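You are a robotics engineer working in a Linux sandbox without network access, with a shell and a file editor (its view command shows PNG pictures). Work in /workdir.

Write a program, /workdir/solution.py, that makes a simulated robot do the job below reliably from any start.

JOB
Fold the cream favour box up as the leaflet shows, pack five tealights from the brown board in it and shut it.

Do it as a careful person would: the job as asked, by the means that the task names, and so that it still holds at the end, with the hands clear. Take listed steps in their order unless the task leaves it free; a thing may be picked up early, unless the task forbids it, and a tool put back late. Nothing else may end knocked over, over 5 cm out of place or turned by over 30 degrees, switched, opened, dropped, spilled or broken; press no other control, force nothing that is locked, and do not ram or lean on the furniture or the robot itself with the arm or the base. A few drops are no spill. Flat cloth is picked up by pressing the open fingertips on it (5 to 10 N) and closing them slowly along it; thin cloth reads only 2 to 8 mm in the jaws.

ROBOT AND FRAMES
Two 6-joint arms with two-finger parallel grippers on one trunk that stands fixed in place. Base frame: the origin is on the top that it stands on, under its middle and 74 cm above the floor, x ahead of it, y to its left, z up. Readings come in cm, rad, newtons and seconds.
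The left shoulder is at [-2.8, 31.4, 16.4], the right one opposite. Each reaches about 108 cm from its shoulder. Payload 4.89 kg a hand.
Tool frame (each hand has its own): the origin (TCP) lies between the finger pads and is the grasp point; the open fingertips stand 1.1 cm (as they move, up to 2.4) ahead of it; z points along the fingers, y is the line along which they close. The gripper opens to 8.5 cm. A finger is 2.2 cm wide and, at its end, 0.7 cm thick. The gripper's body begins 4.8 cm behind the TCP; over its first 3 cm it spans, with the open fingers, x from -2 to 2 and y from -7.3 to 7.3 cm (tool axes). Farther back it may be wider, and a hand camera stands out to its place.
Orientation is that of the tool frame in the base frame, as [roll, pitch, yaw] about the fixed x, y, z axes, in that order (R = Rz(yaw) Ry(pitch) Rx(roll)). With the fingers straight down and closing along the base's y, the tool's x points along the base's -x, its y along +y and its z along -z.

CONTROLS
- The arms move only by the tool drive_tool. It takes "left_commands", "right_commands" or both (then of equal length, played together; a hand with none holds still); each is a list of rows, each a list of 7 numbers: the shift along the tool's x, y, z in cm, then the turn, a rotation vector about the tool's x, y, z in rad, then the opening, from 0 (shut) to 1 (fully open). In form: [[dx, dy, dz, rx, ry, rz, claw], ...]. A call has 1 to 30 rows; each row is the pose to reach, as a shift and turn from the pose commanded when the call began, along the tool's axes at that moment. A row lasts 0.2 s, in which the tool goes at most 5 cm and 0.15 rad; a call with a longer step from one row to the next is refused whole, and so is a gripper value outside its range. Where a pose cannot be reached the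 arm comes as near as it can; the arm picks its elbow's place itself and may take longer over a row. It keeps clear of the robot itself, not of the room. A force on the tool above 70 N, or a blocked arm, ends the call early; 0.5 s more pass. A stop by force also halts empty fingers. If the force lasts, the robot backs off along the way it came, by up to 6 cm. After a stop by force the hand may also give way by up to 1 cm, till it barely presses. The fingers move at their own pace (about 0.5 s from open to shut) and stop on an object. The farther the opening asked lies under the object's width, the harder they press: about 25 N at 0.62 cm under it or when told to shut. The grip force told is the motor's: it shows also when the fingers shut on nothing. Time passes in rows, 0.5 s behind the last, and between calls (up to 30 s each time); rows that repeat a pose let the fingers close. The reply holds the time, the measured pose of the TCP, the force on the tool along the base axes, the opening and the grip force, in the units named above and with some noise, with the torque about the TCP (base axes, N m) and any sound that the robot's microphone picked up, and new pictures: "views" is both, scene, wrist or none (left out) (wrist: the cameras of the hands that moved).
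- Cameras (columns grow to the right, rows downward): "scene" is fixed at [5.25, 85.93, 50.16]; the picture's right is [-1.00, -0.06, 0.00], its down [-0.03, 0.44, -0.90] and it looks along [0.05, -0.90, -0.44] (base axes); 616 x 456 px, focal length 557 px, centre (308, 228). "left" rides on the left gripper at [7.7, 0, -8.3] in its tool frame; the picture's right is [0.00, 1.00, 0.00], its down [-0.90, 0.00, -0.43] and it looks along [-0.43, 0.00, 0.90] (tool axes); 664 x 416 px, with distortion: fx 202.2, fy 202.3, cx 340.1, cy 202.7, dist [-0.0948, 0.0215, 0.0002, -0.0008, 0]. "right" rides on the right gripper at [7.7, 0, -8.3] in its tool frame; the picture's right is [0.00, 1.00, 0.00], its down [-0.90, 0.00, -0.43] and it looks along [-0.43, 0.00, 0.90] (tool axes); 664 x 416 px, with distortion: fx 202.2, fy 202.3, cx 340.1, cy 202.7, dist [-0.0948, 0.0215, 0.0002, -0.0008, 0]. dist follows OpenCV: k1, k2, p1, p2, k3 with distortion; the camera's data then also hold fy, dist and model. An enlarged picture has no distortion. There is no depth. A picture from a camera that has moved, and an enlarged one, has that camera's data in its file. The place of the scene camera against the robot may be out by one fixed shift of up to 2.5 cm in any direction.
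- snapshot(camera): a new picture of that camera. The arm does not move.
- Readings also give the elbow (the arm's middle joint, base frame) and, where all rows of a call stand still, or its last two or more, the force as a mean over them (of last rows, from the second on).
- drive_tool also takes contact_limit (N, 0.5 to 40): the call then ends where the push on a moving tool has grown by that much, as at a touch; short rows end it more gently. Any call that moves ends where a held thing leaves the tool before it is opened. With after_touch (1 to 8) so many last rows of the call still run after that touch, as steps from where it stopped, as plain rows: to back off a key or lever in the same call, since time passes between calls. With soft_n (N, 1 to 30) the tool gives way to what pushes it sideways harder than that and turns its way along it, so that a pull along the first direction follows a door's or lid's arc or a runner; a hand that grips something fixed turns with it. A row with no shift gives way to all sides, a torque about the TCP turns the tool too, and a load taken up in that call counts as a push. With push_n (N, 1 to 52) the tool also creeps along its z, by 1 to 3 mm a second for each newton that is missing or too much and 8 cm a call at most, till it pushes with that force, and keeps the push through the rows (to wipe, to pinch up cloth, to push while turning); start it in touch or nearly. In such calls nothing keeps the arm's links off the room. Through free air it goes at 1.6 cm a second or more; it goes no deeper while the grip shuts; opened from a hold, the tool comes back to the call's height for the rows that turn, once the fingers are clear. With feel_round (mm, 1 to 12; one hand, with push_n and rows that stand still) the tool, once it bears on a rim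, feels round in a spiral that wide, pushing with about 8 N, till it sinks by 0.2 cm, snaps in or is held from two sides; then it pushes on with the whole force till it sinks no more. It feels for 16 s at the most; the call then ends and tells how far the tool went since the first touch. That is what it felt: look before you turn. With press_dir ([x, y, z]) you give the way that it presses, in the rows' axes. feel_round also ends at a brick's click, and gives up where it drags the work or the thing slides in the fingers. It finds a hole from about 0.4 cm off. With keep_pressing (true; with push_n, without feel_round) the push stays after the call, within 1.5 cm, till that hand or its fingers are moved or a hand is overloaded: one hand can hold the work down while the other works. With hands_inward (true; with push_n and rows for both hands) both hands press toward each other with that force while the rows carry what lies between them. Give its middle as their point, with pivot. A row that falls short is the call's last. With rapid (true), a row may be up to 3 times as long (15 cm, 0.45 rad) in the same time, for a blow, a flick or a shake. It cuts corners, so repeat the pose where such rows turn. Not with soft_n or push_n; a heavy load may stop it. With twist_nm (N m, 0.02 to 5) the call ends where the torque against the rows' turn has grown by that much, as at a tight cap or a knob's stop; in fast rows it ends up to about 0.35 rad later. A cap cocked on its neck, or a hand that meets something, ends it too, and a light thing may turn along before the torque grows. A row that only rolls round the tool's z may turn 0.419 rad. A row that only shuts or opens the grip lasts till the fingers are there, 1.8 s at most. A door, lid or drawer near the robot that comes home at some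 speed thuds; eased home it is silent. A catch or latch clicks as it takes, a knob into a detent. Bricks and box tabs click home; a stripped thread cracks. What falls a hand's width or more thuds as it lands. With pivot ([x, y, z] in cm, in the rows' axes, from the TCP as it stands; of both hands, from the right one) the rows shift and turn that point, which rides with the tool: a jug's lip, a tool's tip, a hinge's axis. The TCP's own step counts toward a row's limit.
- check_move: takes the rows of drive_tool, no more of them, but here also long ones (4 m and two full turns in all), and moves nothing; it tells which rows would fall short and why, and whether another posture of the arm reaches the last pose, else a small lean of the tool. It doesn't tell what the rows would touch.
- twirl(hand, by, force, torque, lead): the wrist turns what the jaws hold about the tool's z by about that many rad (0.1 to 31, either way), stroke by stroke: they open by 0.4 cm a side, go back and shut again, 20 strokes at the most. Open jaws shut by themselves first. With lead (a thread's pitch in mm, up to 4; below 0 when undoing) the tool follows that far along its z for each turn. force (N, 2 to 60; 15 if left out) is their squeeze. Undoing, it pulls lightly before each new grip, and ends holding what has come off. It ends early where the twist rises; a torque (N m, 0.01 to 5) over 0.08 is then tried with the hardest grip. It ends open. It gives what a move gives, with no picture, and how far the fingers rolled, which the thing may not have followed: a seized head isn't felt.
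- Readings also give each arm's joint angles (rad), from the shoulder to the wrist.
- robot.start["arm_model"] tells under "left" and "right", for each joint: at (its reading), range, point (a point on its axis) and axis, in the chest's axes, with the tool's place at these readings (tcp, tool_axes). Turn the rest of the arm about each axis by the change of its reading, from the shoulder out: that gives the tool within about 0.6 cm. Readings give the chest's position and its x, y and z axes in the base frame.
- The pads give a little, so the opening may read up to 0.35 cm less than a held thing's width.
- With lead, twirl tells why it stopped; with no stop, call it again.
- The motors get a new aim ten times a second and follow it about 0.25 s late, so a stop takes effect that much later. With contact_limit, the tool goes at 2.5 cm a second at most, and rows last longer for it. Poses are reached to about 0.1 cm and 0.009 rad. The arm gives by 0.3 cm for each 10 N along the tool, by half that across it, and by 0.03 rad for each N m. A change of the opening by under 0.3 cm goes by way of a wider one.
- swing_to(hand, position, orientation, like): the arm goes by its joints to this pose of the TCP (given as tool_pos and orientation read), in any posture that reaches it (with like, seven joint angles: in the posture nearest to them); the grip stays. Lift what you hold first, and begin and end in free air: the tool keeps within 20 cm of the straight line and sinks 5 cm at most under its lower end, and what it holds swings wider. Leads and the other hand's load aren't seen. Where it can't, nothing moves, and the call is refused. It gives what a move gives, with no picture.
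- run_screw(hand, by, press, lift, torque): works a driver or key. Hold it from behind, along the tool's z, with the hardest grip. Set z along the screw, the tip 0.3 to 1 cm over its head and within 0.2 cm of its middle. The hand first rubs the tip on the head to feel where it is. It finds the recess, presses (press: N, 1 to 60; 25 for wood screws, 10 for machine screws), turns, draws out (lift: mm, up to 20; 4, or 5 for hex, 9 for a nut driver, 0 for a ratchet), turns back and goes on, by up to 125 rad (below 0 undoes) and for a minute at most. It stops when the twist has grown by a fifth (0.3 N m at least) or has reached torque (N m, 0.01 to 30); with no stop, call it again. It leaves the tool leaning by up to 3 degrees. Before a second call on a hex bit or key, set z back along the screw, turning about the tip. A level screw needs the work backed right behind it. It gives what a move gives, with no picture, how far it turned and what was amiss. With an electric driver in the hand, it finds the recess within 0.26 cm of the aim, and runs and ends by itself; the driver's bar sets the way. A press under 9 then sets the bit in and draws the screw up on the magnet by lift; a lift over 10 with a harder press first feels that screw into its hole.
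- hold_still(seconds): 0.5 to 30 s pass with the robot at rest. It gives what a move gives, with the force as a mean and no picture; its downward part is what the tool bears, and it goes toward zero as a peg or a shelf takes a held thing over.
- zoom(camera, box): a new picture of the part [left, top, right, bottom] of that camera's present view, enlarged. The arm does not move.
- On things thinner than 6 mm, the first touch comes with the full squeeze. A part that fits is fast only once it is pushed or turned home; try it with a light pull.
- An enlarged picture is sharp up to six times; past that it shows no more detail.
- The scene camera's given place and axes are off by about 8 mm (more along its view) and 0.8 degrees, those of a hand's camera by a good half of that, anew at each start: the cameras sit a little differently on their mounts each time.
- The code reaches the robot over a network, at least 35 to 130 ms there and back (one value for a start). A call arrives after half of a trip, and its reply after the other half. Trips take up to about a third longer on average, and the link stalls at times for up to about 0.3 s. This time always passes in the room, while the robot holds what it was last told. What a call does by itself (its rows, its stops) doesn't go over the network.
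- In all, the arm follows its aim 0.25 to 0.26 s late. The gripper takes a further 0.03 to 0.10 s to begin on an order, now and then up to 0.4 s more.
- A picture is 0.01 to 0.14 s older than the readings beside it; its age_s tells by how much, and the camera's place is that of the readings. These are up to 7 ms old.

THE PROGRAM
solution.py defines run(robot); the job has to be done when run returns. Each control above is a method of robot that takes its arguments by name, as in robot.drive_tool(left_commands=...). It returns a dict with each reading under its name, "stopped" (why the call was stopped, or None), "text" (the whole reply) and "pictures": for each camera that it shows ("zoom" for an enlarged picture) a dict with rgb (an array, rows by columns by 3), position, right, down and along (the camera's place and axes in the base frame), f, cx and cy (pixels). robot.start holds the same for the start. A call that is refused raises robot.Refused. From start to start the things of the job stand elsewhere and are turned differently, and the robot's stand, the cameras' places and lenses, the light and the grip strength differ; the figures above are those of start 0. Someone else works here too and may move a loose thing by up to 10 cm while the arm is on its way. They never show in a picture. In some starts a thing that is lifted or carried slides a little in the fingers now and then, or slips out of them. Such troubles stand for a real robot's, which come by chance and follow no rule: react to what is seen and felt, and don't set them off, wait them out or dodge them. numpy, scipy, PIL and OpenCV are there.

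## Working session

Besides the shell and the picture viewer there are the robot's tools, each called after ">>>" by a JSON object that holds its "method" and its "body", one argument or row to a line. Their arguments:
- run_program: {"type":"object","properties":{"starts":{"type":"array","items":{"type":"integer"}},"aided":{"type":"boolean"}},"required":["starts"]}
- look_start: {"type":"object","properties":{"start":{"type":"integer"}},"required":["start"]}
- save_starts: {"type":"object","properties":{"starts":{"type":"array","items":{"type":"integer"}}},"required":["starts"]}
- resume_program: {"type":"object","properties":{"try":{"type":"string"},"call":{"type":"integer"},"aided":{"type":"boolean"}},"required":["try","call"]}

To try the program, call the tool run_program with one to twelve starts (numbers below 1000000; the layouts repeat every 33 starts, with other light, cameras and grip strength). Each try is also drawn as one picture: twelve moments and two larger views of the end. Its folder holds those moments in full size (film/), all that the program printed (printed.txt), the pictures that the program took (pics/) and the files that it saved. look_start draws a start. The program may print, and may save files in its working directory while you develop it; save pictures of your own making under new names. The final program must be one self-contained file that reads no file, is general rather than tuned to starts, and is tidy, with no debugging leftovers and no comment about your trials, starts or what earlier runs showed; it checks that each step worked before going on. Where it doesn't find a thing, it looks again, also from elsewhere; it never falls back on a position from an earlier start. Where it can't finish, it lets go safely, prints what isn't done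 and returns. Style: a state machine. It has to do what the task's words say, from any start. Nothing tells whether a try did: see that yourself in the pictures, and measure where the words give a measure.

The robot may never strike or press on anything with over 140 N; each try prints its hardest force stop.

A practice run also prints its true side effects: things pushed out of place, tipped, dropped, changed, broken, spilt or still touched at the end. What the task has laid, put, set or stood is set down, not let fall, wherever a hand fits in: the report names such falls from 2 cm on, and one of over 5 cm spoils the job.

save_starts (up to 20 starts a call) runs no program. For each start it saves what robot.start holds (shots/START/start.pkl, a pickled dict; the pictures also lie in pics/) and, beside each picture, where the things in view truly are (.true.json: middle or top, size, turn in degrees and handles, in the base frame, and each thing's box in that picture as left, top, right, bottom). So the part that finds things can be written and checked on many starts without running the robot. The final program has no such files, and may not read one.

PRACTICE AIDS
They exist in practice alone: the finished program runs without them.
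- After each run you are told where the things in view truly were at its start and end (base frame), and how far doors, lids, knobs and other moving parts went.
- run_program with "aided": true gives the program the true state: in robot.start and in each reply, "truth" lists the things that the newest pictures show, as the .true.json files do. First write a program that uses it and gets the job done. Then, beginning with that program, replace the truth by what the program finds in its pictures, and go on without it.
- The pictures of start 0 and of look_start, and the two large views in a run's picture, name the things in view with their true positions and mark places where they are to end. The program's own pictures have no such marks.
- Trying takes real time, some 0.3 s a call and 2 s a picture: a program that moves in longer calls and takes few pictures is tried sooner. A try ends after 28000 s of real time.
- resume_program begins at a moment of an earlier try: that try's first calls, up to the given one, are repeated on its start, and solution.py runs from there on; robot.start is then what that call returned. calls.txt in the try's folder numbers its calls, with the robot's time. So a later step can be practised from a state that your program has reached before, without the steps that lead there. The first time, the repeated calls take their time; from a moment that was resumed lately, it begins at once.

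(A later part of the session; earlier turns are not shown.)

```bash
cd /workdir; cat src/d_plan.py
```

```text
# ---------------------------------------------------------------- planning the folds
# A Mark says where the working fingertip's leading corner is to be, in the box frame.

Mark = namedtuple('Mark', 'point state width normal roll', defaults=(0., None, 0.))
HOVER = 9
# How far a panel is bent, and where it then comes to rest.
BENDS = {**dict.fromkeys(SIDES, (152, 87)), **dict.fromkeys(EARS, (150, 87)),
         'left wing': (162, 92), 'right wing': (162, 92), 'flap': (166, 98)}


def shifted_mark(mark, step):
    return mark._replace(point=mark.point + step)


def hovering(mark):
    return mark._replace(point=np.r_[mark.point[:2], max(HOVER, mark.point[2] + 3)])


class Task:
    """Something to do at the box. A stance is a vector of the choices left free, within self.bounds;
    self.start and self.swept are the box's points before and during the work."""

    def clearance(self, room, side, places, stances, floor):
        """The smallest gap that each stance leaves; those under floor need not be exact."""
        raise NotImplementedError

    def plan(self, room, rng, shift_box):
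        """The best (clearance, box place, stance, working side), with the box where it is or moved."""
        span = np.array([14, 16, 50. * bool(standing_sides(room.state))]) * shift_box
        here = room.box[None]
        now, swept = min(.5, room.box_gap(here, self.start)[0]), room.box_gap(here, self.swept)[0] + 1.5

        def score(side, trials, floor):
            places, stances = trials[:, :3], trials[:, 3:]
            if not shift_box:
                return np.minimum(swept, self.clearance(room, side, places, stances, floor))
            gap, cost = room.box_gap(places, self.swept) + 1, .02 * norm((places - here) * [1, 1, .25])
            rows = gap - cost > floor
            if rows.any():
                on_way = [room.box_gap(here + (places[rows] - here) * t, self.start) - now + 2.2 for t in (.33, .67)]
                gap[rows] = least(gap[rows], *on_way, self.clearance(room, side, places[rows], stances[rows], floor))
            return gap - cost

        found = []
        for side in (1, -1) if room.box[1] > 0 else (-1, 1):
            value, best = search(lambda trials, floor: score(side, trials, floor),
                                 np.r_[room.box - span, self.bounds[0]], np.r_[room.box + span, self.bounds[1]],
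                                 2.3, rng, *((3000, 22) if shift_box else (1200, 12)))
            found.append((value, best[:3], best[3:], side))
            if value > 2.2:
                break
        return max(found, key=lambda result: result[0])


class Fold(Task):
    """A two-handed fold. Its stance: where along the edge the finger works, its lean outward and
    sideways, its roll; where the other hand presses, its lean and roll."""

    def __init__(self, name, out, marks, along=(0, 0), hold=(-6.5, 6.5, -4.5, 4.5), lean=(-10, -2),
                 rolls=(90, 270), offset=5., on_wall=False):
        self.name, self.out, self.across = name, out, np.cross(Z, out)
        self.marks, self.rolls, self.offset, self.on_wall = marks, np.array(rolls, float), offset, on_wall
        self.bounds = np.array([along, lean, (-25, 25), (0, len(rolls) - .001), hold[:2], hold[2:],
                                (-.6, .6), (-.6, -.2 if on_wall else .6), (-180, 180)], float).T
        shapes = [box_points(mark.state) for mark in marks]
        self.start, self.swept = shapes[0], thinned(np.concatenate(shapes))
        self.shapes = [raised(shape) for shape in shapes]

    def work(self, stance, mark):
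        """The working hand's pose. As it rolls for a pinch, it also comes upright."""
        tilt = np.tan(np.radians(stance[..., 1:3])) * [1 - mark.roll / 90, 1]
        roll = self.rolls[stance[..., 3].astype(int)] + mark.roll * np.sign(stance[..., 3] - 2)
        R = frame(-Z - tilt @ [self.out, self.across], rot_z(roll) @ self.out)
        corners = TIP_CORNERS @ np.swapaxes(R, -1, -2)
        if mark.normal is None:
            lead = np.take_along_axis(corners, (corners @ (self.out + Z)).argmin(-1)[..., None, None], -2)[..., 0, :]
            lead = lead - mark.width / 2 * R[..., 1] * np.sign(R[..., 1] @ self.out)[..., None]
        else:
            reach = (corners @ mark.normal).max(-1) + np.maximum(0, -2 * R[..., 2] @ mark.normal)
            lead = reach[..., None] * mark.normal
        return tip_at(mark.point - lead + stance[..., :1] * abs(self.across), R, mark.width)

    def hold(self, stance, height=0.):
        """The pressing hand's pose: on flat card, or on the outer edge of the front wall's top."""
        R = frame(-vec(stance[..., 6], stance[..., 7], 1), rot_z(stance[..., 8]) @ Y)
        corners = TIP_CORNERS @ np.swapaxes(R, -1, -2)
        y, z = stance[..., 5], CARD - corners[..., 2].min(-1)
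        if self.on_wall:
            y, z = y - corners[..., 1].max(-1), 5.6 - corners[..., 2].min(-1) / 2
        return tip_at(vec(stance[..., 4], y, z + height), R, 0.)

    def clearance(self, room, side, places, stances, floor):
        def arm(arm_side, rows, pose, shape, last):
            q, usable = inverse(arm_side, pose_at(places[rows], pose))
            spheres = forward(arm_side, q, pose.w + 0 * q[:, 0])[1]
            card = gaps(to_local(places[rows], spheres[:, HAND:last]), RADII[HAND:last], shape, 0)
            gap = least(room.arm_gap(spheres), room.light_gap(spheres), card + (1.2 if last is None else 2))
            return spheres, np.where(usable, gap, -20), q[:, 5]

        lean = norm(stances[:, 6:8])
        cost = .15 * lean ** 2 + 1e-4 * stances[:, 2] ** 2
        line = (self.marks[0].point + stances[:, :1] * abs(self.across)) @ self.across
        rows = np.arange(len(places))
        holder, gap, _ = arm(-side, rows, self.hold(stances), raised(self.swept), TIPS if self.on_wall else None)
        gap = least(gap, 2.5, 9 - 10 * lean, 2 + self.offset - abs(stances[:, 4:6] @ self.across[:2] - line))
        rolls = np.zeros(len(rows))
        for i, (mark, shape) in enumerate(zip(self.marks, self.shapes)):
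            rows = rows[gap[rows] - cost[rows] > floor]
            if len(rows):
                worker, free, roll = arm(side, rows, self.work(stances[rows], mark), shape, TIPS)
                free, rolls[rows] = np.where(i * abs(roll - rolls[rows]) > i * 3.2, -20, free), roll
                gap[rows] = least(gap[rows], free, arm_gap(worker, holder[rows]))
        return gap - cost


class Edge:
    """Marks for a finger that works at the free edge of a panel. Under upright the edge rests against
    the finger's side, past upright the fingertip bears on the panel's outer face."""

    def __init__(self, name, state):
        self.name, self.state, self.panel = name, state, PANELS[name]

    def bent(self, angle, wall):
        if self.name == 'inner wall':
            return {**self.state, 'front wall': wall, 'wall top': angle * .55, 'inner wall': angle * .45}
        if self.name == 'lid':
            return {**self.state, 'back wall': wall, 'lid': angle}
        state = {**self.state, self.name: angle}
        if self.name.endswith('side') and angle > 135:
            state.update({ear: 2 * (135 - angle) for ear in PANELS if PANELS[ear].parent == self.name})
        return state

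    def __call__(self, angle, wall=0., overlap=1.1, push=0.):
        state, panel = self.bent(angle, wall), self.panel
        past = angle + wall > 90
        point = folded(self.name, panel.hinge + (panel.length - overlap * past) * panel.out, state)
        if not past:
            point[2] = max(point[2] - overlap, .1 if angle and overlap > .5 else -.1)
        return Mark(point - push * panel.out, state)


def flap_fold(name, state):
    edge, now, top = Edge(name, state), state.get(name, 0), BENDS[name][0]
    marks = [edge(now, push=-1), edge(60), edge(110), edge(top), hovering(edge(now, push=-1)), hovering(edge(75, push=-1))]
    along = (19.3, 21.3) if name.endswith('wing') else (-5, 5)
    hold = (-6.5, 6.5, -4.5, 4.5) if name.endswith('side') else (-6, 6, 13.5, 22)
    return Fold(name, edge.panel.out, marks, along, hold)


def ear_mark(name, state, angle, back=0.):
    state = {**state, name: angle}
    point = 10.2 * PANELS[PANELS[name].parent].out + 11.3 * PANELS[name].out - back * Z
    outside, inside = folded(name, [point, point + Z], state)
    return Mark(outside, state, normal=inside - outside)


def ear_fold(name, state):
    top = BENDS[name][0]
    first, last = ear_mark(name, state, state.get(name, 0), 1.5), ear_mark(name, state, 72, 1)
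    marks = [first] + [ear_mark(name, state, angle) for angle in (10, 55, 100, top)] + [hovering(first), hovering(last)]
    hold = (-6.5, 6.5, -4.5, 10) if 'front' in name else (-6.5, 6.5, -10, 4.5)
    return Fold(name, PANELS[PANELS[name].parent].out, marks, hold=hold, lean=(6, 20), rolls=(75, 105, 255, 285), offset=30)


class EarFold(Fold):
    """The fingers hold the ear from above and turn with it, so that they do not push its side over."""

    def __init__(self, name, state):
        self.name, self.state, self.side = name, state, PANELS[name].parent
        now, (top, rest) = state.get(name, 0), BENDS[name]
        marks = [self.mark(now, 2.5), *(self.mark(angle) for angle in (35, 75, 115, top)),
                 hovering(self.mark(now, 2.5)), hovering(self.mark(rest, 2.5))]
        hold = (-6.5, 6.5, -4.5, 10) if 'front' in name else (-6.5, 6.5, -10, 4.5)
        super().__init__(name, PANELS[self.side].out, marks, hold=hold, lean=(0, 0), rolls=(0, 180), offset=30)

    def mark(self, angle, width=0.):
        state = {**self.state, self.name: angle}
        up, outward = PANELS[self.side].out, PANELS[self.name].out
        point = 11.7 * up + 10.3 * outward + CARD / 2 * Z
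        point, higher, beside = folded(self.name, [point, point + up, point + Z], state)
        return Mark(point, state, width, frame(point - higher, beside - point))

    def work(self, stance, mark):
        lean = frame(vec(sind(stance[..., 2]), 0, cosd(stance[..., 2])), Y)
        R = mark.normal @ lean @ rot_z(self.rolls[stance[..., 3].astype(int)])
        return tip_at(mark.point, R, CARD)._replace(w=mark.width)


def pinch_mark(state, y, z, width):
    """The inner finger's pad at (y, z), the outer one beyond the front wall."""
    return Mark(vec(0, y + .65, z), {**state, 'front wall': 90, 'wall top': 90, 'inner wall': 45}, width, roll=90)


def front_fold(state):
    edge = Edge('inner wall', state)
    first = edge(state.get('wall top', 0) + state.get('inner wall', 0), state.get('front wall', 0), push=-1)
    marks = [first, edge(70), edge(70, 40), edge(70, 86), edge(90, 86)._replace(roll=45), pinch_mark(state, -2.6, 5.9, 6),
             pinch_mark(state, -5.8, 1.8, 1), hovering(first), hovering(pinch_mark(state, -5, 0, 3))]
    return Fold('inner wall', -Y, marks, (-2, 2), (-6.5, 6.5, 1.5, 5), (-8, -1), (90, 270, 90, 270), 6)


def lid_fold(state):
    edge = Edge('lid', state)
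    first = edge(state.get('lid', 0), state.get('back wall', 0), push=-1)
    marks = [first, edge(60), edge(60, 35), edge(60, 70), edge(80, 80), edge(90, 90), hovering(first), hovering(edge(90, 90))]
    return Fold('lid', Y, marks, (-5.5, 5.5), (-7.5, 7.5, -6.3, -6.3), offset=11, on_wall=True)
```

```bash
cd /workdir; cat src/e_fold.py
```

```text
# ---------------------------------------------------------------- folding

def rolled_over(pose):
    return pose._replace(R=pose.R * [-1, -1, 1])


class Folder:
    """Carries out the folds."""

    def __init__(self, rig, eyes):
        self.rig, self.room, self.eyes = rig, rig.room, eyes
        self.fold = self.stance = self.worker = self.holder = None

    def box_grips(self, heading):
        """Ways to take hold of the box, as poses from above down to the hold: a pinch on a raised
        side, or two fingertips pressed on the flat base."""
        state = self.room.state
        sides = standing_sides(state)
        for lean in (0, -15, 15):
            for name in sides:
                out = PANELS[name].out
                R = rot(X, lean) @ rot(Y, out[0] * (90 - state[name]) * .7) @ frame(-Z, X)
                grip = tip_at(folded(name, 11.3 * out + CARD / 2 * Z, state), R, 0.)
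                ready = grip._replace(w=3.)
                yield lean, [shifted(ready, 7 * Z), shifted(ready, 3 * Z), ready, grip]
            if not sides:
                across = unit(np.cross(Z, heading + .01 * X))
                R = rot(across, lean) @ frame(-Z, across)
                yield lean, [tip_at((z + 1.1 * abs(sind(lean))) * Z, R, 5.) for z in (HOVER, 1.5, .5, -.3)]

    def shift_box(self, goal):
        rig, start = self.rig, self.room.box
        places = np.linspace(start, goal, int(abs((goal - start) / [1, 1, 3]).max()) + 2)
        options = []
        for lean, grip in self.box_grips(to_local(start, goal[None] * [1, 1, 0])[0]):
            for poses in (grip, [rolled_over(pose) for pose in grip]):
                path = ([pose_at(start, pose) for pose in poses] + [pose_at(place, poses[-1]) for place in places]
                        + [pose_at(goal, pose) for pose in poses[::-1]])
                options += [(min(3, rig.path_gap(arm, path)) - .01 * abs(lean), arm, path) for arm in rig.arms]
        value, arm, path = max(options, key=lambda option: option[0])
        DEV.log(' shift', arm.name, round(value, 1), start, '->', goal)  #DEV
        if value < 0:
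            raise Trouble('no hand can move the box')
        rig.make_way(arm, path)
        rig.travel(arm, path[0])
        self.eyes.confirm_box([arm], .6)
        if rig.play({arm: path[1:3]}, contact_limit=12):
            raise Trouble('something is under the hand')
        rig.play({arm: path[3:4]}, .4, wait=3)
        rig.play({arm: path[4:-3]})
        rig.play({arm: path[-3:-2]}, wait=3)
        rig.play({arm: path[-2:]})
        self.eyes.view_box(arm)

    def make_room(self, make_tasks):
        """Plan one of some tasks, moving the box if there is no room for any: (task, stance, working arm)."""
        rig, room = self.rig, self.room
        for attempt in range(6):
            tasks, values = make_tasks(room.state), []
            for task in tasks:
                value, _, stance, side = task.plan(room, rig.rng, False)
                DEV.log(' plan', task.name, round(value, 1), side, stance)  #DEV
                if value > 1.3 - .25 * attempt:
                    return task, stance, rig.arms[side > 0]
                values.append(value)
            for i in np.argsort(values)[::-1]:
                value, place, _, _ = tasks[i].plan(room, rig.rng, True)
                DEV.log(' plan moved', tasks[i].name, round(value, 1), place)  #DEV
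                if value > max(max(values) + .3, 1.4 - .25 * attempt):
                    self.shift_box(place)
                    break
        raise Trouble('there is no room to work')

    def take_stance(self, make_folds):
        """Press the card down and bring the working hand over the start of a fold."""
        rig, room = self.rig, self.room
        fold, stance, _ = self.fold, self.stance, self.worker = self.make_room(make_folds)
        holder = self.holder = rig.other(self.worker)
        down = [pose_at(room.box, fold.hold(stance, height)) for height in (HOVER, 3, -.7)]
        rig.make_way(holder, down)
        rig.travel(holder, down[0])
        self.eyes.confirm_box([holder], .3 if fold.on_wall else .8)
        rig.play({holder: down[1:2]})
        if not rig.play({holder: down[2:]}, contact_limit=4) or holder.pose.p[2] > down[2].p[2] + 1.5:
            raise Trouble('the card is not at the expected height')
        DEV.log(' touch', holder.pose.p[2] - down[2].p[2] - .7, holder.force)  #DEV
        holder.holding = True
        for _ in range(2):
            sink = np.clip(((22 if fold.on_wall else 35) - holder.force[2]) / STIFFNESS, -.3, .8)
            rig.play({holder: [shifted(holder.aim, -sink * Z)]}, .4, wait=1)
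        rig.travel(self.worker, self.poses([hovering(fold.marks[0])])[0])
        self.eyes.confirm_box(rig.arms, 1.2)

    def poses(self, marks, offset=0.):
        return [pose_at(self.room.box, self.fold.work(self.stance, mark._replace(point=mark.point + offset)))
                for mark in marks]

    def follow(self, marks, offset=0., **options):
        """Take the working finger through marks. Returns the force on it in the box's axes."""
        self.rig.play({self.worker: self.poses(marks, offset)}, **options)
        return self.worker.force @ rot_z(self.room.box[2])

    def let_go(self):
        holder = self.holder
        self.rig.play({holder: [shifted(holder.aim, rise * Z) for rise in (.7, 1.4, 3)]})
        holder.holding = False
        self.rig.play({holder: [shifted(holder.aim, 6 * Z)]})

    def lift_edge(self, edge, first_top, force):
        """Raise a flat panel's edge: press against it, carry it up by friction, and grip lower."""
        out = self.fold.out
        low = edge(0, overlap=.1, push=-.9)
        felt = self.follow([shifted_mark(low, 1.5 * Z), shifted_mark(low, .4 * Z), low], wait=1)
        offset = np.clip(felt[2] - 3, -4, 10) / STIFFNESS * Z
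        for _ in range(4):
            push = self.follow([edge(0, overlap=.1, push=.45)], offset, step=.6, wait=1) @ out
            DEV.say(self, 'preload')  #DEV
            offset = offset + out * (push - force) / STIFFNESS
            if push > 5:
                break
        else:
            raise Trouble('the edge is not where it was seen')
        angles = [a for a in (0, 0, 3, 7, 12, 17, 22, 28, 34, 41, 48) if a <= first_top]
        self.follow([edge(a, overlap=.1, push=.45) for a in angles], offset, wait=1)
        DEV.say(self, 'stroke 1')  #DEV
        self.follow([edge(first_top - 5, overlap=.1, push=-.8), edge(12, overlap=.9, push=-1)], offset, wait=1)
        DEV.say(self, 'rest')  #DEV
        self.follow([edge(a, overlap=.95, push=.3) for a in (11, 11, 16, 22, 29, 36, 43, 50)], offset)
        DEV.say(self, 'stroke 2')  #DEV

    def catch_edge(self, edge, angle, wall=0.):
        """Set the finger under the edge of a panel that already stands up."""
        self.follow([shifted_mark(edge(angle, wall, push=-1.2), 2 * Z), edge(angle, wall, push=-1.2), edge(angle, wall)])

    def fold_flap(self, names):
        self.take_stance(lambda state: [flap_fold(name, state) for name in names])
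        name = self.fold.name
        top, rest = BENDS[name]
        edge, now = Edge(name, self.room.state), self.room.state.get(name, 0)
        if now < 20:
            self.lift_edge(edge, 34, 16)
        else:
            self.catch_edge(edge, min(now - 5, 75))
        self.follow([edge(a) for a in np.linspace(np.clip(now, 55, 80), top, 14)], wait=1)
        self.rig.call('hold_still', seconds=9)
        DEV.say(self, 'over')  #DEV
        away = edge(rest - 15, push=-1)
        self.follow([edge(a) for a in np.linspace(top, rest, 7)] + [away, hovering(away)])
        self.room.state = {**edge.bent(min(top, 155), 0), name: rest}
        self.let_go()

    def fold_ear(self, names):
        self.take_stance(lambda state: [ear_fold(name, state) for name in names])
        name, state = self.fold.name, self.room.state
        top, rest = BENDS[name]
        now = state.get(name, 0)
        self.follow([ear_mark(name, state, now, back) for back in (1.5, .3)]
                    + [ear_mark(name, state, a) for a in np.linspace(now, 20, 4)], wait=1)
        DEV.say(self, 'ear 20')  #DEV
        self.follow([ear_mark(name, state, a) for a in (30, 40, 50)])
        DEV.say(self, 'ear 50')  #DEV
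        self.follow([ear_mark(name, state, a) for a in np.linspace(60, top, 10)], wait=1)
        self.rig.call('hold_still', seconds=8)
        DEV.say(self, 'over')  #DEV
        away = ear_mark(name, state, rest - 13, 1)
        self.follow([ear_mark(name, state, a) for a in np.linspace(top, rest - 5, 6)] + [away, hovering(away)])
        self.room.state = {**state, name: rest}
        self.let_go()

    def turn_ear(self, names):
        self.take_stance(lambda state: [EarFold(name, state) for name in names])
        ear = self.fold
        now, (top, rest) = ear.state.get(ear.name, 0), BENDS[ear.name]
        self.follow([shifted_mark(ear.mark(now, 2.5), 3 * Z), ear.mark(now, 2.5)])
        self.follow([ear.mark(now)], wait=3)
        DEV.say(self, 'gripped')  #DEV
        self.follow([ear.mark(angle) for angle in np.linspace(now, 50, 8)], wait=1)
        DEV.say(self, 'ear 50')  #DEV
        self.follow([ear.mark(angle) for angle in np.linspace(50, top, 14)], wait=1)
        self.rig.call('hold_still', seconds=8)
        DEV.say(self, 'ear over')  #DEV
        self.follow([ear.mark(angle) for angle in np.linspace(top, rest, 9)])
        self.follow([ear.mark(rest, 2.5)], wait=2)
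        self.follow([shifted_mark(ear.mark(rest, 2.5), 3 * Z), hovering(ear.mark(rest, 2.5))])
        self.room.state = {**ear.state, ear.name: rest}
        self.let_go()

    def fold_front(self):
        self.take_stance(lambda state: [front_fold(state)])
        state = self.room.state
        edge = Edge('inner wall', state)
        self.lift_edge(edge, 48, 16)
        self.follow([edge(a) for a in (55, 62, 70)])
        DEV.say(self, 'bent')  #DEV
        self.follow([edge(70, wall) for wall in np.linspace(6, 60, 7)])
        DEV.say(self, 'rise')  #DEV
        self.follow([edge(70, wall) for wall in (70, 79, 86)])
        DEV.say(self, 'up')  #DEV
        self.follow([edge(a, 86) for a in (77, 84, 90)])
        DEV.say(self, 'over')  #DEV
        self.follow([edge(90, 86)._replace(roll=roll) for roll in range(10, 91, 10)])
        DEV.say(self, 'rolled')  #DEV
        self.follow([pinch_mark(state, -2.6, 5.9, w) for w in range(7)], wait=1)
        DEV.say(self, 'open')  #DEV
        self.follow([pinch_mark(state, -2.6, z, w) for z, w in ((5.2, 6), (4.5, 6), (4.5, 5.1), (4.4, 4.3))], wait=1)
        DEV.say(self, 'catch')  #DEV
        DEV.tuck(self, state)  #DEV
        away = pinch_mark(state, -4.85, 1.8, 3)
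        self.follow([away], wait=2)
        self.follow([hovering(away)])
        self.room.state = {**state, **dict.fromkeys(FRONT + SIDES + EARS[:2], 90)}
        self.let_go()

    def shut_lid(self):
        self.take_stance(lambda state: [lid_fold(state)])
        edge = Edge('lid', self.room.state)
        self.lift_edge(edge, 34, 9)
        self.follow([edge(a) for a in (55, 60)])
        DEV.say(self, 'lid')  #DEV
        for angle, wall in ((60, 15), (60, 35), (60, 55), (60, 70), (70, 75), (80, 80), (85, 85), (90, 90)):
            self.follow([edge(angle, wall)], step=1.5)
            DEV.say(self, f'lid {angle} {wall}')  #DEV
        self.follow([hovering(edge(90, 90))])
        self.let_go()
```

```bash
cd /workdir; cat src/f_pack.py src/y_truth.py src/z_dev.py src/x1.py src/x2.py
```

```text
# ---------------------------------------------------------------- packing
# A tealight is lowered where there is room and slid to its place: (the way the fingers close, path).

SPOTS = [(0, [(5.6, -.1)]), (90, [(0, 1.5), (1.5, 3.4), (2.7, 3.4)]),
         (90, [(-2, -.5), (-2.6, 1.5), (-2.6, 3.4), (-.6, 3.4)]), (0, [(-5.6, .1)]), (90, [(0, -2.9), (0, -1.4)])]
GRIP_DEPTH, CARRY_HEIGHT = 1.2, 7.2


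def light_grip(foot, yaw, lean, width=0.):
    """The pose that holds a tealight standing at foot."""
    R = rot_z(yaw) @ frame(vec(sind(lean), 0, -cosd(lean)), Y)
    return tip_at(foot + (LIGHT_HEIGHT - GRIP_DEPTH) * Z, R, 2 * LIGHT_RADIUS)._replace(w=width)


class Placing(Task):
    """One tealight's way into the box. Its stance: which tealight, the hand's roll as it takes it,
    its lean, and which way round it stands in the box."""

    def __init__(self, room, spot):
        self.name, (self.yaw, self.path) = 'tealight', spot
        self.feet = room.lights - LIGHT_HEIGHT / 2 * Z
        self.bounds = np.array([(0, len(self.feet) - .001), (-180, 180), (-20, 20), (0, 1.999)]).T
        self.start = self.swept = box_points(room.state)

    def take(self, stance, height=0., width=6.5):
        return light_grip(self.feet[stance[..., 0].astype(int)] + height * Z, stance[..., 1], stance[..., 2], width)

    def put(self, stance, point, height=CARD, width=0.):
        return light_grip(vec(*point, height), self.yaw + 180 * stance[..., 3].astype(int), stance[..., 2], width)

    def clearance(self, room, side, places, stances, floor):
        def arm(pose):
            q, usable = inverse(side, pose)
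            spheres = forward(side, q, pose.w + 0 * q[:, 0])[1]
            return q, spheres, np.where(usable, room.arm_gap(spheres), -20)

        taking, spheres, gap = arm(self.take(stances))
        neighbours = np.array([np.r_[np.delete(room.lights, i, 0), [-50 * Z]] for i in range(len(self.feet))])
        hand, radii = spheres[:, HAND:], RADII[HAND:]
        gap = least(gap, 2.5, arm(self.take(stances, 14))[2], gaps(to_local(places, hand), radii, raised(self.start), 0) + 1.5,
                    gaps(hand, radii, neighbours[stances[:, 0].astype(int)], 2.1) + 2)
        for point, height in ((self.path[-1], CARD), (self.path[0], CARD), (self.path[0], CARRY_HEIGHT)):
            putting, _, free = arm(pose_at(places, self.put(stances, point, height, 5.)))
            gap = np.minimum(gap, free)
        return gap - .03 * abs(stances[:, 2]) - .03 * abs(taking - putting)[:, 5]


class Packer:
    """Carries tealights into the box."""

    def __init__(self, folder):
        self.folder, self.rig, self.room, self.eyes = folder, folder.rig, folder.room, folder.eyes

    def carry(self, arm, goal):
        """Straight and level if that way is free."""
        start, turn = arm.aim, turn_between(arm.aim.R, goal.R)
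        line = [Pose(start.p + (goal.p - start.p) * t, start.R @ Rotation.from_rotvec(turn * t).as_matrix(), 0.)
                for t in np.linspace(0, 1, 16)]
        spheres = self.rig.spheres_at(arm, line)[0]
        if min(self.rig.path_gap(arm, line), arm_gap(spheres, self.rig.other(arm).spheres()).min()) > 1:
            self.rig.play({arm: [goal]}, 3.)
        else:
            DEV.log(' carry by route')  #DEV
            self.rig.travel(arm, goal)

    def pack_one(self, spot):
        rig, room = self.rig, self.room
        task, stance, arm = self.folder.make_room(lambda state: [Placing(room, spot)])
        index = int(stance[0])

        def put(*arguments):
            return pose_at(room.box, task.put(stance, *arguments))

        rig.make_way(arm, [task.take(stance), task.take(stance, 14), put(task.path[0]), put(task.path[0], 14)])
        rig.travel(arm, task.take(stance, 12))
        task.feet[index] = self.eyes.find_light(arm, index) - LIGHT_HEIGHT / 2 * Z
        rig.play({arm: [task.take(stance, 2.5)]})
        if rig.play({arm: [task.take(stance)]}, contact_limit=6):
            raise Trouble('a finger met something')
        rig.play({arm: [task.take(stance, width=0.)]}, wait=3)
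        rig.lost_hold = False
        rig.play({arm: [task.take(stance, 1, 0.), task.take(stance, CARRY_HEIGHT - task.feet[index, 2], 0.)]}, 2.5)
        DEV.log(' lifted', arm.pose.w, arm.force, rig.lost_hold)  #DEV
        self.carry(arm, put(task.path[0], CARRY_HEIGHT))
        DEV.log(' carried', arm.pose.w, arm.force, rig.lost_hold)  #DEV
        touched = rig.play({arm: [put(task.path[0], CARD - .1)]}, contact_limit=4)
        DEV.log(' down', touched, arm.pose.p[2] - put(task.path[0]).p[2], arm.pose.w, arm.force)  #DEV
        floor = CARD + arm.pose.p[2] - put(task.path[0]).p[2] + .05
        rig.play({arm: [put(point, floor + .12) for point in task.path] + [put(task.path[-1], floor)]}, 1., wait=1)
        DEV.log(' slid', arm.pose.w, arm.force)  #DEV
        width = 2 * LIGHT_RADIUS + .6
        rig.play({arm: [put(task.path[-1], floor, width)]}, wait=3)
        DEV.log(' open', arm.pose.w, arm.force)  #DEV
        rig.play({arm: [put(task.path[-1], floor + rise, width) for rise in (1.2, 3, 10)]})
        room.lights = np.delete(room.lights, index, 0)


LAYOUTS=np.array([[14.0, 17.5, -170.0, 9.6, -24.2, -87.0, 40.6, -1.9, -105.0], [18.1, 16.4, 149.0, 16.6, -21.3, 82.0, 47.1, 3.3, -95.0], [16.7, 24.6, 165.0, 10.7, -19.5, 87.0, 43.8, 15.7, -104.0], [11.7, 27.3, -168.0, 18.3, -21.1, -26.0, 46.7, 14.0, -90.0], [8.2, 21.5, -172.0, 12.4, -22.2, 168.0, 43.1, 7.0, -104.0], [18.2, 28.0, 15.0, 19.7, -13.2, -154.0, 47.9, 0.7, -86.0], [8.2, 20.1, -144.0, 20.4, -20.7, -105.0, 43.5, 14.6, -88.0], [11.5, 26.2, -160.0, 20.1, -12.4, 87.0, 48.8, 12.1, -85.0], [9.5, 24.8, -178.0, 16.7, -19.7, 1.0, 41.9, 22.4, -86.0], [6.8, 22.3, 156.0, 11.8, -22.0, -176.0, 41.9, 6.5, -79.0], [8.7, 18.5, 156.0, 14.0, -20.1, -100.0, 42.3, 15.3, -97.0], [13.4, 22.5, 3.0, 15.9, -22.6, -110.0, 47.9, 2.0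, -90.0], [9.2, 20.9, 158.0, 21.4, -24.2, -75.0, 42.7, 15.6, -99.0], [10.6, 17.2, 156.0, 16.3, -21.3, -93.0, 45.1, 1.5, -85.0], [17.9, -19.0, -3.0, 15.1, 20.6, 79.0, -18.0, -12.0, 90.0], [9.0, 24.0, 156.0, 14.8, -17.7, -9.0, 46.3, 10.9, -75.0], [9.1, -20.8, 6.0, 14.0, 22.0, 88.0, -18.0, -12.0, 90.0], [20.5, 19.9, 19.0, 20.2, -13.4, 25.0, 47.2, 11.7, -88.0], [12.3, 22.2, -142.0, 24.1, -18.4, -1.0, 48.3, 4.6, -100.0], [14.2, -20.1, 18.0, 11.2, 20.2, 82.0, -18.0, -12.0, 90.0], [16.8, -26.0, -17.0, 18.3, 20.0, -82.0, -18.0, -12.0, 90.0], [6.4, -24.0, -33.0, 9.2, 23.7, -69.0, -18.0, -12.0, 90.0], [5.4, 20.5, -155.0, 12.5, -18.9, -76.0, 39.2, 14.3, -90.0], [17.6, 26.2, 159.0, 17.4, -20.1, 61.0, 47.4, 3.9, -93.0], [14.9, 22.2, -179.0, 15.0, -17.2, -84.0, 43.4, -2.6, -96.0], [18.0, 27.5, -8.0, 11.3, -16.9, 88.0, 48.3, -0.5, -93.0], [14.2, 23.2, -170.0, 11.6, -15.5, 87.0, 45.1, 9.7, -85.0], [8.3, 22.3, 160.0, 20.4, -18.5, -96.0, 42.4, 20.6, -96.0], [3.8, 21.4, 143.0, 8.8, -23.7, -82.0, 37.1, 18.4, -85.0], [16.7, -26.5, 169.0, 7.6, 24.9, 87.0, -18.0, -12.0, 90.0], [9.4, 27.0, -7.0, 15.1, -25.0, -103.0, 37.7, 10.3, -97.0], [11.7, 22.5, 171.0, 11.3, -18.3, -90.0, 40.0, -3.4, -98.0], [8.5, 21.2, 155.0, 20.8, -16.9, -11.0, 49.4, 9.2, -94.0]]).reshape(-1,3,3)
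class TruthEyes(Eyes):
    def shoot(s,tag,arms,**more):
        pics={}; seen={}; tl=[]
        for a in arms:
            r=s.rig.call('snapshot',camera=getattr(a,'name',a)); pics.update(r['pictures']); seen.update(DEV.seen); tl+=[t for t in DEV.tl if t['centre'] not in [u['centre'] for u in tl]]
        DEV.seen=seen; DEV.tl=tl; DEV.keep(tag,dict(pictures=pics),s.rig,state=dict(s.room.state),box=s.room.box,**more)
    def survey(s):
        rig,room=s.rig,s.room
        DEV.called('start',rig.robot.start); DEV.keep('start',rig.robot.start,rig)
        for a in rig.arms:
            if abs(a.pose.p[1])>66:
                foot=FOOT*[1,a.side,1]; d=(a.pose.p-foot)*[1,1,0]; rig.play({a:[shifted(a.aim,-d*(1-34/norm(d)))]})
        rig.play({a:[Pose(np.r_[a.aim.p[:2],44],a.aim.R,0.)] for a in rig.arms})
        for a in sorted(rig.arms,key=lambda a:-a.side*a.pose.p[1]): rig.travel(a,Pose(vec(22,-18*a.side,46),frame(-Z,Y),0.))
        s.shoot('survey',[*rig.arms,'scene'])
        DEV.layout=norm(LAYOUTS[:,0]-DEV.place('box')).argmin(); _,room.board,room.leaflet=LAYOUTS[DEV.layout]
        room.table_edge=25 if room.leaflet[0]<0 else 60
        room.lights=np.array([t['centre'] for t in DEV.tl]); room.box=DEV.place('box'); DEV.log('survey',room.box,room.board,room.leaflet,len(room.lights))
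    def view_box(s,fav=None):
        room=s.room; a=s.go_look(to_world(room.box,np.array([[0,3.,0]]))[0],room.box[2]+np.array([0,180,20,-20,160,200]),(24,29,34),fav)
        s.shoot('view',[a]); room.box=DEV.place('box'); room.state={**room.state,**DEV.ang()}
        DEV.log(f'[{DEV.n}] t={DEV.t} view',a.name,room.box,DEV.changes())
    def confirm_box(s,arms,tol):
        s.shoot('confirm',arms)
        if 'box' in DEV.seen:
            p=DEV.place('box'); d=norm((p-s.room.box)*[1,1,.2]); s.room.box=p
            if d>tol: DEV.log('MOVED',p,d); raise Trouble('the box has moved')
    def find_light(s,arm,i):
        s.shoot('light',[arm]); c=np.array([t['centre'] for t in DEV.tl]); c=c[norm(c-s.room.lights[i]).argmin()]
        if norm(c-s.room.lights[i])>.5: DEV.log('LIGHT MOVED',c,s.room.lights[i])
        return c
def say(f,tag):
    a=f.worker; force=a.force@rot_z(f.room.box[2]); n=DEV.n; ex=DEV.extra(dict(text=DEV.text))
    if tag[:3]=='ear': f.eyes.shoot(tag,f.rig.arms)
    elif DEV.verbose(tag): f.rig.call('snapshot',camera=a.name)
    DEV.log(f'  [{n}]',tag,'f',np.round([force@f.fold.out,force@f.fold.across,force[2]],1),'w',a.pose.w,'hf',f.holder.force[2],DEV.changes(),ex)
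DEV.say=say; DEV.verbose=lambda tag:tag not in('preload','stroke 1','rest','stroke 2','gripped')

def resumed(robot,layout,make_fold,stance,worker,state={}):
    global F
    rig=Rig(robot,Room()); room=rig.room; eyes=TruthEyes(rig); F=Folder(rig,eyes); _,room.board,room.leaflet=LAYOUTS[layout]; room.table_edge=25 if room.leaflet[0]<0 else 60
    eyes.shoot('resume',rig.arms); room.box=DEV.place('box'); room.state={**DEV.ang(),**state}
    if make_fold:
        F.fold,F.stance,F.worker=make_fold(room.state),np.array(stance),rig.arms[worker]; F.holder=rig.other(F.worker); F.holder.holding=True
        F.holder.aim=shifted(F.holder.aim._replace(w=0.),-F.holder.force/STIFFNESS*[.5,.5,1])
    return F
import pickle, time
np.set_printoptions(precision=2, suppress=True, linewidth=200)
class Dev:
    def __init__(s): s.f=open('log.txt','a'); s.n=0; s.truth={}; s.seen={}; s.tl=[]; s.t=0; s.k=0; s.last={}
    def log(s,*a): print(*a,file=s.f,flush=True)
    def extra(s,r):
        keys=('head pan','stops so far','time','left_','right_','chest','left joints','right joints','stopped in row')
        return ' | '.join(l for l in r['text'].split('\n') if not l.startswith(keys))[:200]
    def called(s,name,r):
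        s.n+=1; s.t=r.get('time',s.t); s.text=r['text']
        if name=='drive_tool' and not r['stopped'] and s.extra(r): s.log('   note:',s.extra(r))
        if r.get('truth') is not None and r.get('pictures'):
            s.seen={t['name'].replace('cream favour ','').replace('box ','').replace('lid wing','wing').replace('lid flap','flap').replace('tuck flap','flap'):t for t in r['truth']}; s.truth.update(s.seen)
            s.tl=[t for t in r['truth'] if t['name']=='tealight']
    def ang(s): return {k:t['now'] for k,t in s.seen.items() if 'now' in t}
    def place(s,n): t=s.truth[n]; return np.array([*t['centre'][:2],t['yaw']],float)
    def changes(s):
        a=s.ang(); c={k:v for k,v in a.items() if abs(v-s.last.get(k,0))>1.5}; s.last.update(c); return ' '.join(f'{k}={v}' for k,v in c.items())
    def keep(s,tag,reply,rig,**more):
        s.k+=1; pickle.dump(dict(tag=tag,pictures=reply['pictures'],truth=s.truth,seen=list(s.seen),tl=s.tl,q=[a.q for a in rig.arms],poses=[tuple(a.pose) for a in rig.arms],**more),open(f'v{s.k:03d}.pkl','wb'))
DEV=Dev()
def attempt(f,*a):
    for k in range(2):
        try: DEV.log('==',f.__name__,*a); f(*a); F.eyes.view_box(F.worker); return
        except Trouble as e:
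            DEV.log('TROUBLE',e)
            for arm in F.rig.arms: arm.holding=False
            F.rig.play({arm:[shifted(arm.aim,max(0,14-arm.aim.p[2])*Z)] for arm in F.rig.arms}); F.eyes.view_box()
    raise SystemExit
def run(robot):
    global F
    rig=Rig(robot,Room()); eyes=TruthEyes(rig); F=Folder(rig,eyes); P=Packer(F); room=rig.room
    eyes.survey(); eyes.view_box()
    def group(f,names):
        tried=[]
        for k in range(len(names)):
            left=[n for n in names if room.state.get(n,0)<(62 if n in SIDES else 72)]
            left=[n for n in left if n not in tried]
            if left: attempt(f,left); tried.append(F.fold.name)
    group(F.fold_flap,SIDES); group(F.turn_ear if DEV.layout in(11,1,14) else F.fold_ear,EARS)
    if min(room.state.get(n,0) for n in EARS[:2])<60: return
    attempt(F.fold_front)
    if room.state['inner wall']+room.state['wall top']<165: return
    group(F.fold_flap,LID_FLAPS)
    for spot in SPOTS: attempt(P.pack_one,spot); DEV.log(to_local(room.box,np.array([t['centre'] for t in DEV.tl])).round(1).tolist())
    attempt(F.shut_lid)
def tuck(F,st):
    a=F.worker
    def go(*ps,w=None):
        F.follow([pinch_mark(st,y,z,y+6.86) for y,z in ps],wait=1)
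        if w is not None: F.rig.play({a:[a.aim._replace(w=w)]},wait=3)
        DEV.say(F,f'tuck {ps[-1]} {w}')
    def A(): go((-4.8,2.2)); go((-5.3,2.45)); go((-5.85,2.7)); go((-5.85,2.9),w=0)
    def B(): go((-4.2,1.2)); go((-4.6,1.0)); go((-5.2,1.2)); go((-5.85,1.4),w=0)
    def C():
        F.rig.play({a:[shifted(a.aim,.4*Z)]},wait=2); DEV.say(F,'lift')
        if a.pose.w>1.3: F.rig.play({a:[shifted(a.aim,-.5*rot_z(F.room.box[2])@Y)]},wait=2); DEV.say(F,'out')
    go((-2.95,3.7),(-3.35,3.1),(-3.8,2.6),(-4.3,2.2))
    for v in (A,B) if DEV.layout in(1,11) else (B,A):
        v()
        if a.pose.w>1.3: C()
        go((-4.3,2.2))
        if DEV.last['wall top']+DEV.last['inner wall']>170: break
DEV.tuck=tuck
```

```bash
cd /workdir; cat tools/lg.sh; cat tools/crop.py tools/mont.py; grep -n -A60 "== fold_front" runs/038_start11/log.txt | cut -c1-220 | head -90; ls runs/038_start11 runs/038_start11/pics | head -150 | tr '\n' ' '
```

```text
#!/bin/bash
# lg.sh N pattern-to-drop
cd /workdir; for d in $(ls -d runs/* | tail -$1); do echo "#### $d"; grep -v "stop: .*by as much" $d/log.txt | grep -Ev "${2:-zzzz}" | sed -e 's/  */ /g' -e 's/left/L/g; s/right/R/g; s/front/F/g; s/back/B/g; s/ wall//g' | cut -c1-${3:-150}; done
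import sys,glob,numpy as np
from PIL import Image
sys.path.insert(0,'tools')
from mont import mont
run,cols,scale=sys.argv[1],int(sys.argv[2]),float(sys.argv[3]); box=eval(sys.argv[4])
d=sorted(glob.glob(f'runs/{run}*'))[-1]; ims=[];lab=[]
for n in sys.argv[5:]:
    for f in sorted(glob.glob(f'{d}/pics/{n}*.png')):
        im=Image.open(f).convert('RGB'); ims.append(np.array(im.crop(box) if box else im)); lab.append(f.split('/')[-1])
mont(ims,'tmp/m1.png',cols,scale,lab)
import sys, numpy as np
from PIL import Image, ImageDraw
def mont(files, out, cols=3, scale=1.0, labels=None):
    ims=[Image.open(f).convert('RGB') if isinstance(f,str) else Image.fromarray(f) for f in files]
    w=max(i.width for i in ims); h=max(i.height for i in ims)
    w=int(w*scale);h=int(h*scale)
    rows=(len(ims)+cols-1)//cols
    M=Image.new('RGB',(w*cols,h*rows))
    for k,i in enumerate(ims):
        i=i.resize((int(i.width*scale),int(i.height*scale)),Image.LANCZOS)
        d=ImageDraw.Draw(i); d.text((3,3),labels[k] if labels else (files[k][-40:] if isinstance(files[k],str) else str(k)),fill=(255,255,0))
        M.paste(i,((k%cols)*w,(k//cols)*h))
    M.save(out)
if __name__=='__main__':
    mont(sys.argv[4:],sys.argv[1],int(sys.argv[2]),float(sys.argv[3]))
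65:== fold_front
66- plan inner wall 2.3 1 [ -1.18  -4.02 -10.8    1.82   3.6    1.71   0.2    0.29 103.35]
67-   stop: stopped in row 1 (left hand): the force on the tool changed by as much as was asked; the commanded pose now lies on the row's line, as far along as the tool got |  [0.29 0.02 2.51 2.41 1.25 2.03]
68- touch -0.08353253858163945 [ 0.  -0.3  0. ]
69-  [203] preload f [10.9 -2.   7. ] w 0.0 hf 34.8 right side=82.0 
70-  [204] stroke 1 f [ 7.8 -2.8  3.5] w 0.0 hf 34.0  
71-  [205] rest f [-0.2  0.7  0.3] w 0.0 hf 35.1  
72-  [206] stroke 2 f [ 5.8 -0.7  2.7] w 0.0 hf 34.9  
73-  [207] bent f [ 4.3 -1.1  1.2] w 0.0 hf 34.9 inner wall=20.0 wall top=39.7 front wall=5.6 
74-  [209] rise f [1.  0.5 4. ] w 0.0 hf 35.7 inner wall=17.3 front wall=66.1 
75-  [211] up f [3.1 0.8 1.2] w 0.0 hf 34.9 wall top=41.7 front wall=91.1 right front ear=95.6 left front ear=100.0 
76-  [213] over f [ 0.7 -0.5  4.5] w 0.0 hf 33.8 inner wall=21.2 wall top=57.4 right front ear=98.3 
77-  [215] rolled f [ 1.5 -0.1  3.9] w 0.0 hf 33.6 wall top=59.3 
78-  [217] open f [-1.5  0.6  3.5] w 6.06 hf 35.4 wall top=64.2 inner wall=25.8 right side=84.0 front wall=86.3 left front ear=90.2 right front ear=92.5 
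79-  [219] catch f [ 0.4 -0.7  3.6] w 4.37 hf 34.0 wall top=52.5 inner wall=59.9 front wall=89.3 left front ear=92.1 
80-  [221] tuck (-4.3, 2.2) None f [ 0.4  0.6 11.7] w 2.63 hf 34.0 wall top=49.6 inner wall=100.4 right side=85.8 left front ear=90.0 right front ear=90.0 
81-  [223] tuck (-4.8, 2.2) None f [-4.3  1.9  3.2] w 2.2 hf 34.4 wall top=51.5 inner wall=106.4 left side=86.5 
82-  [225] tuck (-5.3, 2.45) None f [-5.8  4.3 -0.9] w 1.77 hf 34.2 wall top=53.9 inner wall=111.0 
83-  [227] tuck (-5.85, 2.7) None f [-5.4  2.4 -4. ] w 1.03 hf 34.5 wall top=57.6 inner wall=120.3 right side=87.5 
84-  [230] tuck (-5.85, 2.9) 0 f [-5.6  2.1 -3.6] w 0.93 hf 34.6  
85-  [232] tuck (-4.3, 2.2) None f [ 0.7 -0.4  3. ] w 2.63 hf 36.0 wall top=48.2 inner wall=104.1 
86-  [234] tuck (-4.2, 1.2) None f [0.2 0.1 3.9] w 2.63 hf 35.8 inner wall=109.1 
87-  [236] tuck (-4.6, 1.0) None f [ 0.4 -0.7  5.8] w 2.24 hf 35.8 inner wall=111.9 wall top=50.4 
88-  [238] tuck (-5.2, 1.2) None f [-2.1 -0.1  0.2] w 1.63 hf 35.9 inner wall=117.4 wall top=52.8 
89-  [241] tuck (-5.85, 1.4) 0 f [-1.2 -1.3 -6.5] w 0.95 hf 36.0 inner wall=121.3 wall top=58.1 
90-  [243] tuck (-4.3, 2.2) None f [0.1 2.4 0.7] w 2.65 hf 34.6 inner wall=105.0 wall top=47.8 
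91-[251] t=491.3 view right [25.1 10.7 -1. ] inner wall=71.1 right side=83.5 right front ear=87.5 wall top=32.8 front wall=51.6
runs/038_start11: calls.txt film film.png log.txt pics printed.txt solution.py v001.pkl v002.pkl v003.pkl v004.pkl v005.pkl v006.pkl v007.pkl v008.pkl v009.pkl v010.pkl v011.pkl v012.pkl v013.pkl v014.pkl v015.pkl v016.pkl v017.pkl v018.pkl v019.pkl v020.pkl v021.pkl v022.pkl v023.pkl v024.pkl v025.pkl v026.pkl v027.pkl v028.pkl v029.pkl v030.pkl v031.pkl v032.pkl v033.pkl v034.pkl v035.pkl v036.pkl  runs/038_start11/pics: 000_left.json 000_left.png 000_right.json 000_right.png 000_scene.json 000_scene.png 005_left.json 005_left.png 006_right.json 006_right.png 007_scene.json 007_scene.png 011_right.json 011_right.png 015_left.json 015_left.png 024_left.json 024_left.png 025_right.json 025_right.png 036_right.json 036_right.png 043_right.json 043_right.png 047_right.json 047_right.png 057_right.json 057_right.png 061_left.json 061_left.png 070_left.json 070_left.png 071_right.json 071_right.png 081_right.json 081_right.png 088_right.json 088_right.png 092_left.json 092_left.png 100_left.json 100_left.png 101_right.json 101_right.png 105_left.json 105_left.png 106_right.json 106_right.png 111_left.json 111_left.png 112_right.json 112_right.png 121_right.json 121_right.png 124_left.json 124_left.png 132_left.json 132_left.png 133_right.json 133_right.png 138_left.json 138_left.png 139_right.json 139_right.png 142_left.json 142_left.png 143_right.json 143_right.png 152_right.json 152_right.png 157_left.json 157_left.png 164_left.json 164_left.png 165_right.json 165_right.png 169_left.json 169_left.png 170_right.json 170_right.png 174_left.json 174_left.png 175_right.json 175_right.png 183_right.json 183_right.png 187_right.json 187_right.png 194_right.json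 194_right.png 198_left.json 198_left.png 204_left.json 204_left.png 205_right.json 205_right.png 210_left.json 210_left.png 211_right.json 211_right.png 214_left.json 214_left.png 215_right.json 215_right.png 
```

View /workdir/start0/pics/000_scene.png

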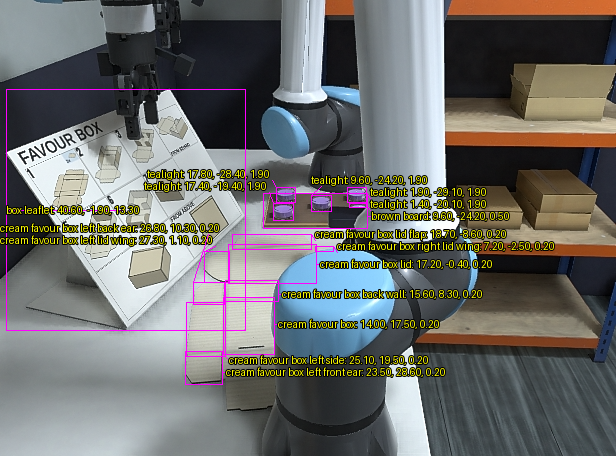

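```bash
cd /workdir; ls runs/038_start11/pics | grep png | tail -30 | tr '\n' ' '; ls tmp | tr '\n' ' '; ls pics | tr '\n' ' '; tail -60 runs/038_start11/calls.txt | cut -c1-200 | head -20; cat runs/038_start11/printed.txt | tail -30
```

```text
198_left.png 204_left.png 205_right.png 210_left.png 211_right.png 214_left.png 215_right.png 224_right.png 227_left.png 234_left.png 235_right.png 242_right.png 244_right.png 246_right.png 249_right.png 251_right.png 253_right.png 255_right.png 257_right.png 259_right.png 261_right.png 263_right.png 266_right.png 268_right.png 270_right.png 272_right.png 274_right.png 278_right.png 280_right.png 287_right.png cal.py dry5346.txt dry5347.txt flat.py layouts.pkl log.txt m1.png m2.png pack.py park.py pole.py s1.txt s2.txt seq.py st2.py study.py t1.py t2.py t3.py t4.py t5.py t6.py t7.py 191 423.6 s drive_tool
192 427.5 s drive_tool
193 427.6 s snapshot
194 428.6 s drive_tool
195 430.9 s drive_tool
196 432.2 s drive_tool
197 433.4 s drive_tool
198 437.9 s drive_tool
199 438.0 s snapshot
200 438.1 s snapshot
201 439.8 s drive_tool
202 441.2 s drive_tool
203 444.3 s drive_tool
204 445.5 s drive_tool
205 447.8 s drive_tool
206 449.0 s drive_tool
207 449.1 s snapshot
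208 451.2 s drive_tool
209 451.3 s snapshot
210 452.6 s drive_tool
```

```bash
cd /workdir; python3 tools/crop.py 038_start11 3 0.9 "(100,0,600,416)" 253 255 257 259 261 263 266 268 287
```

```text
(no output)
```

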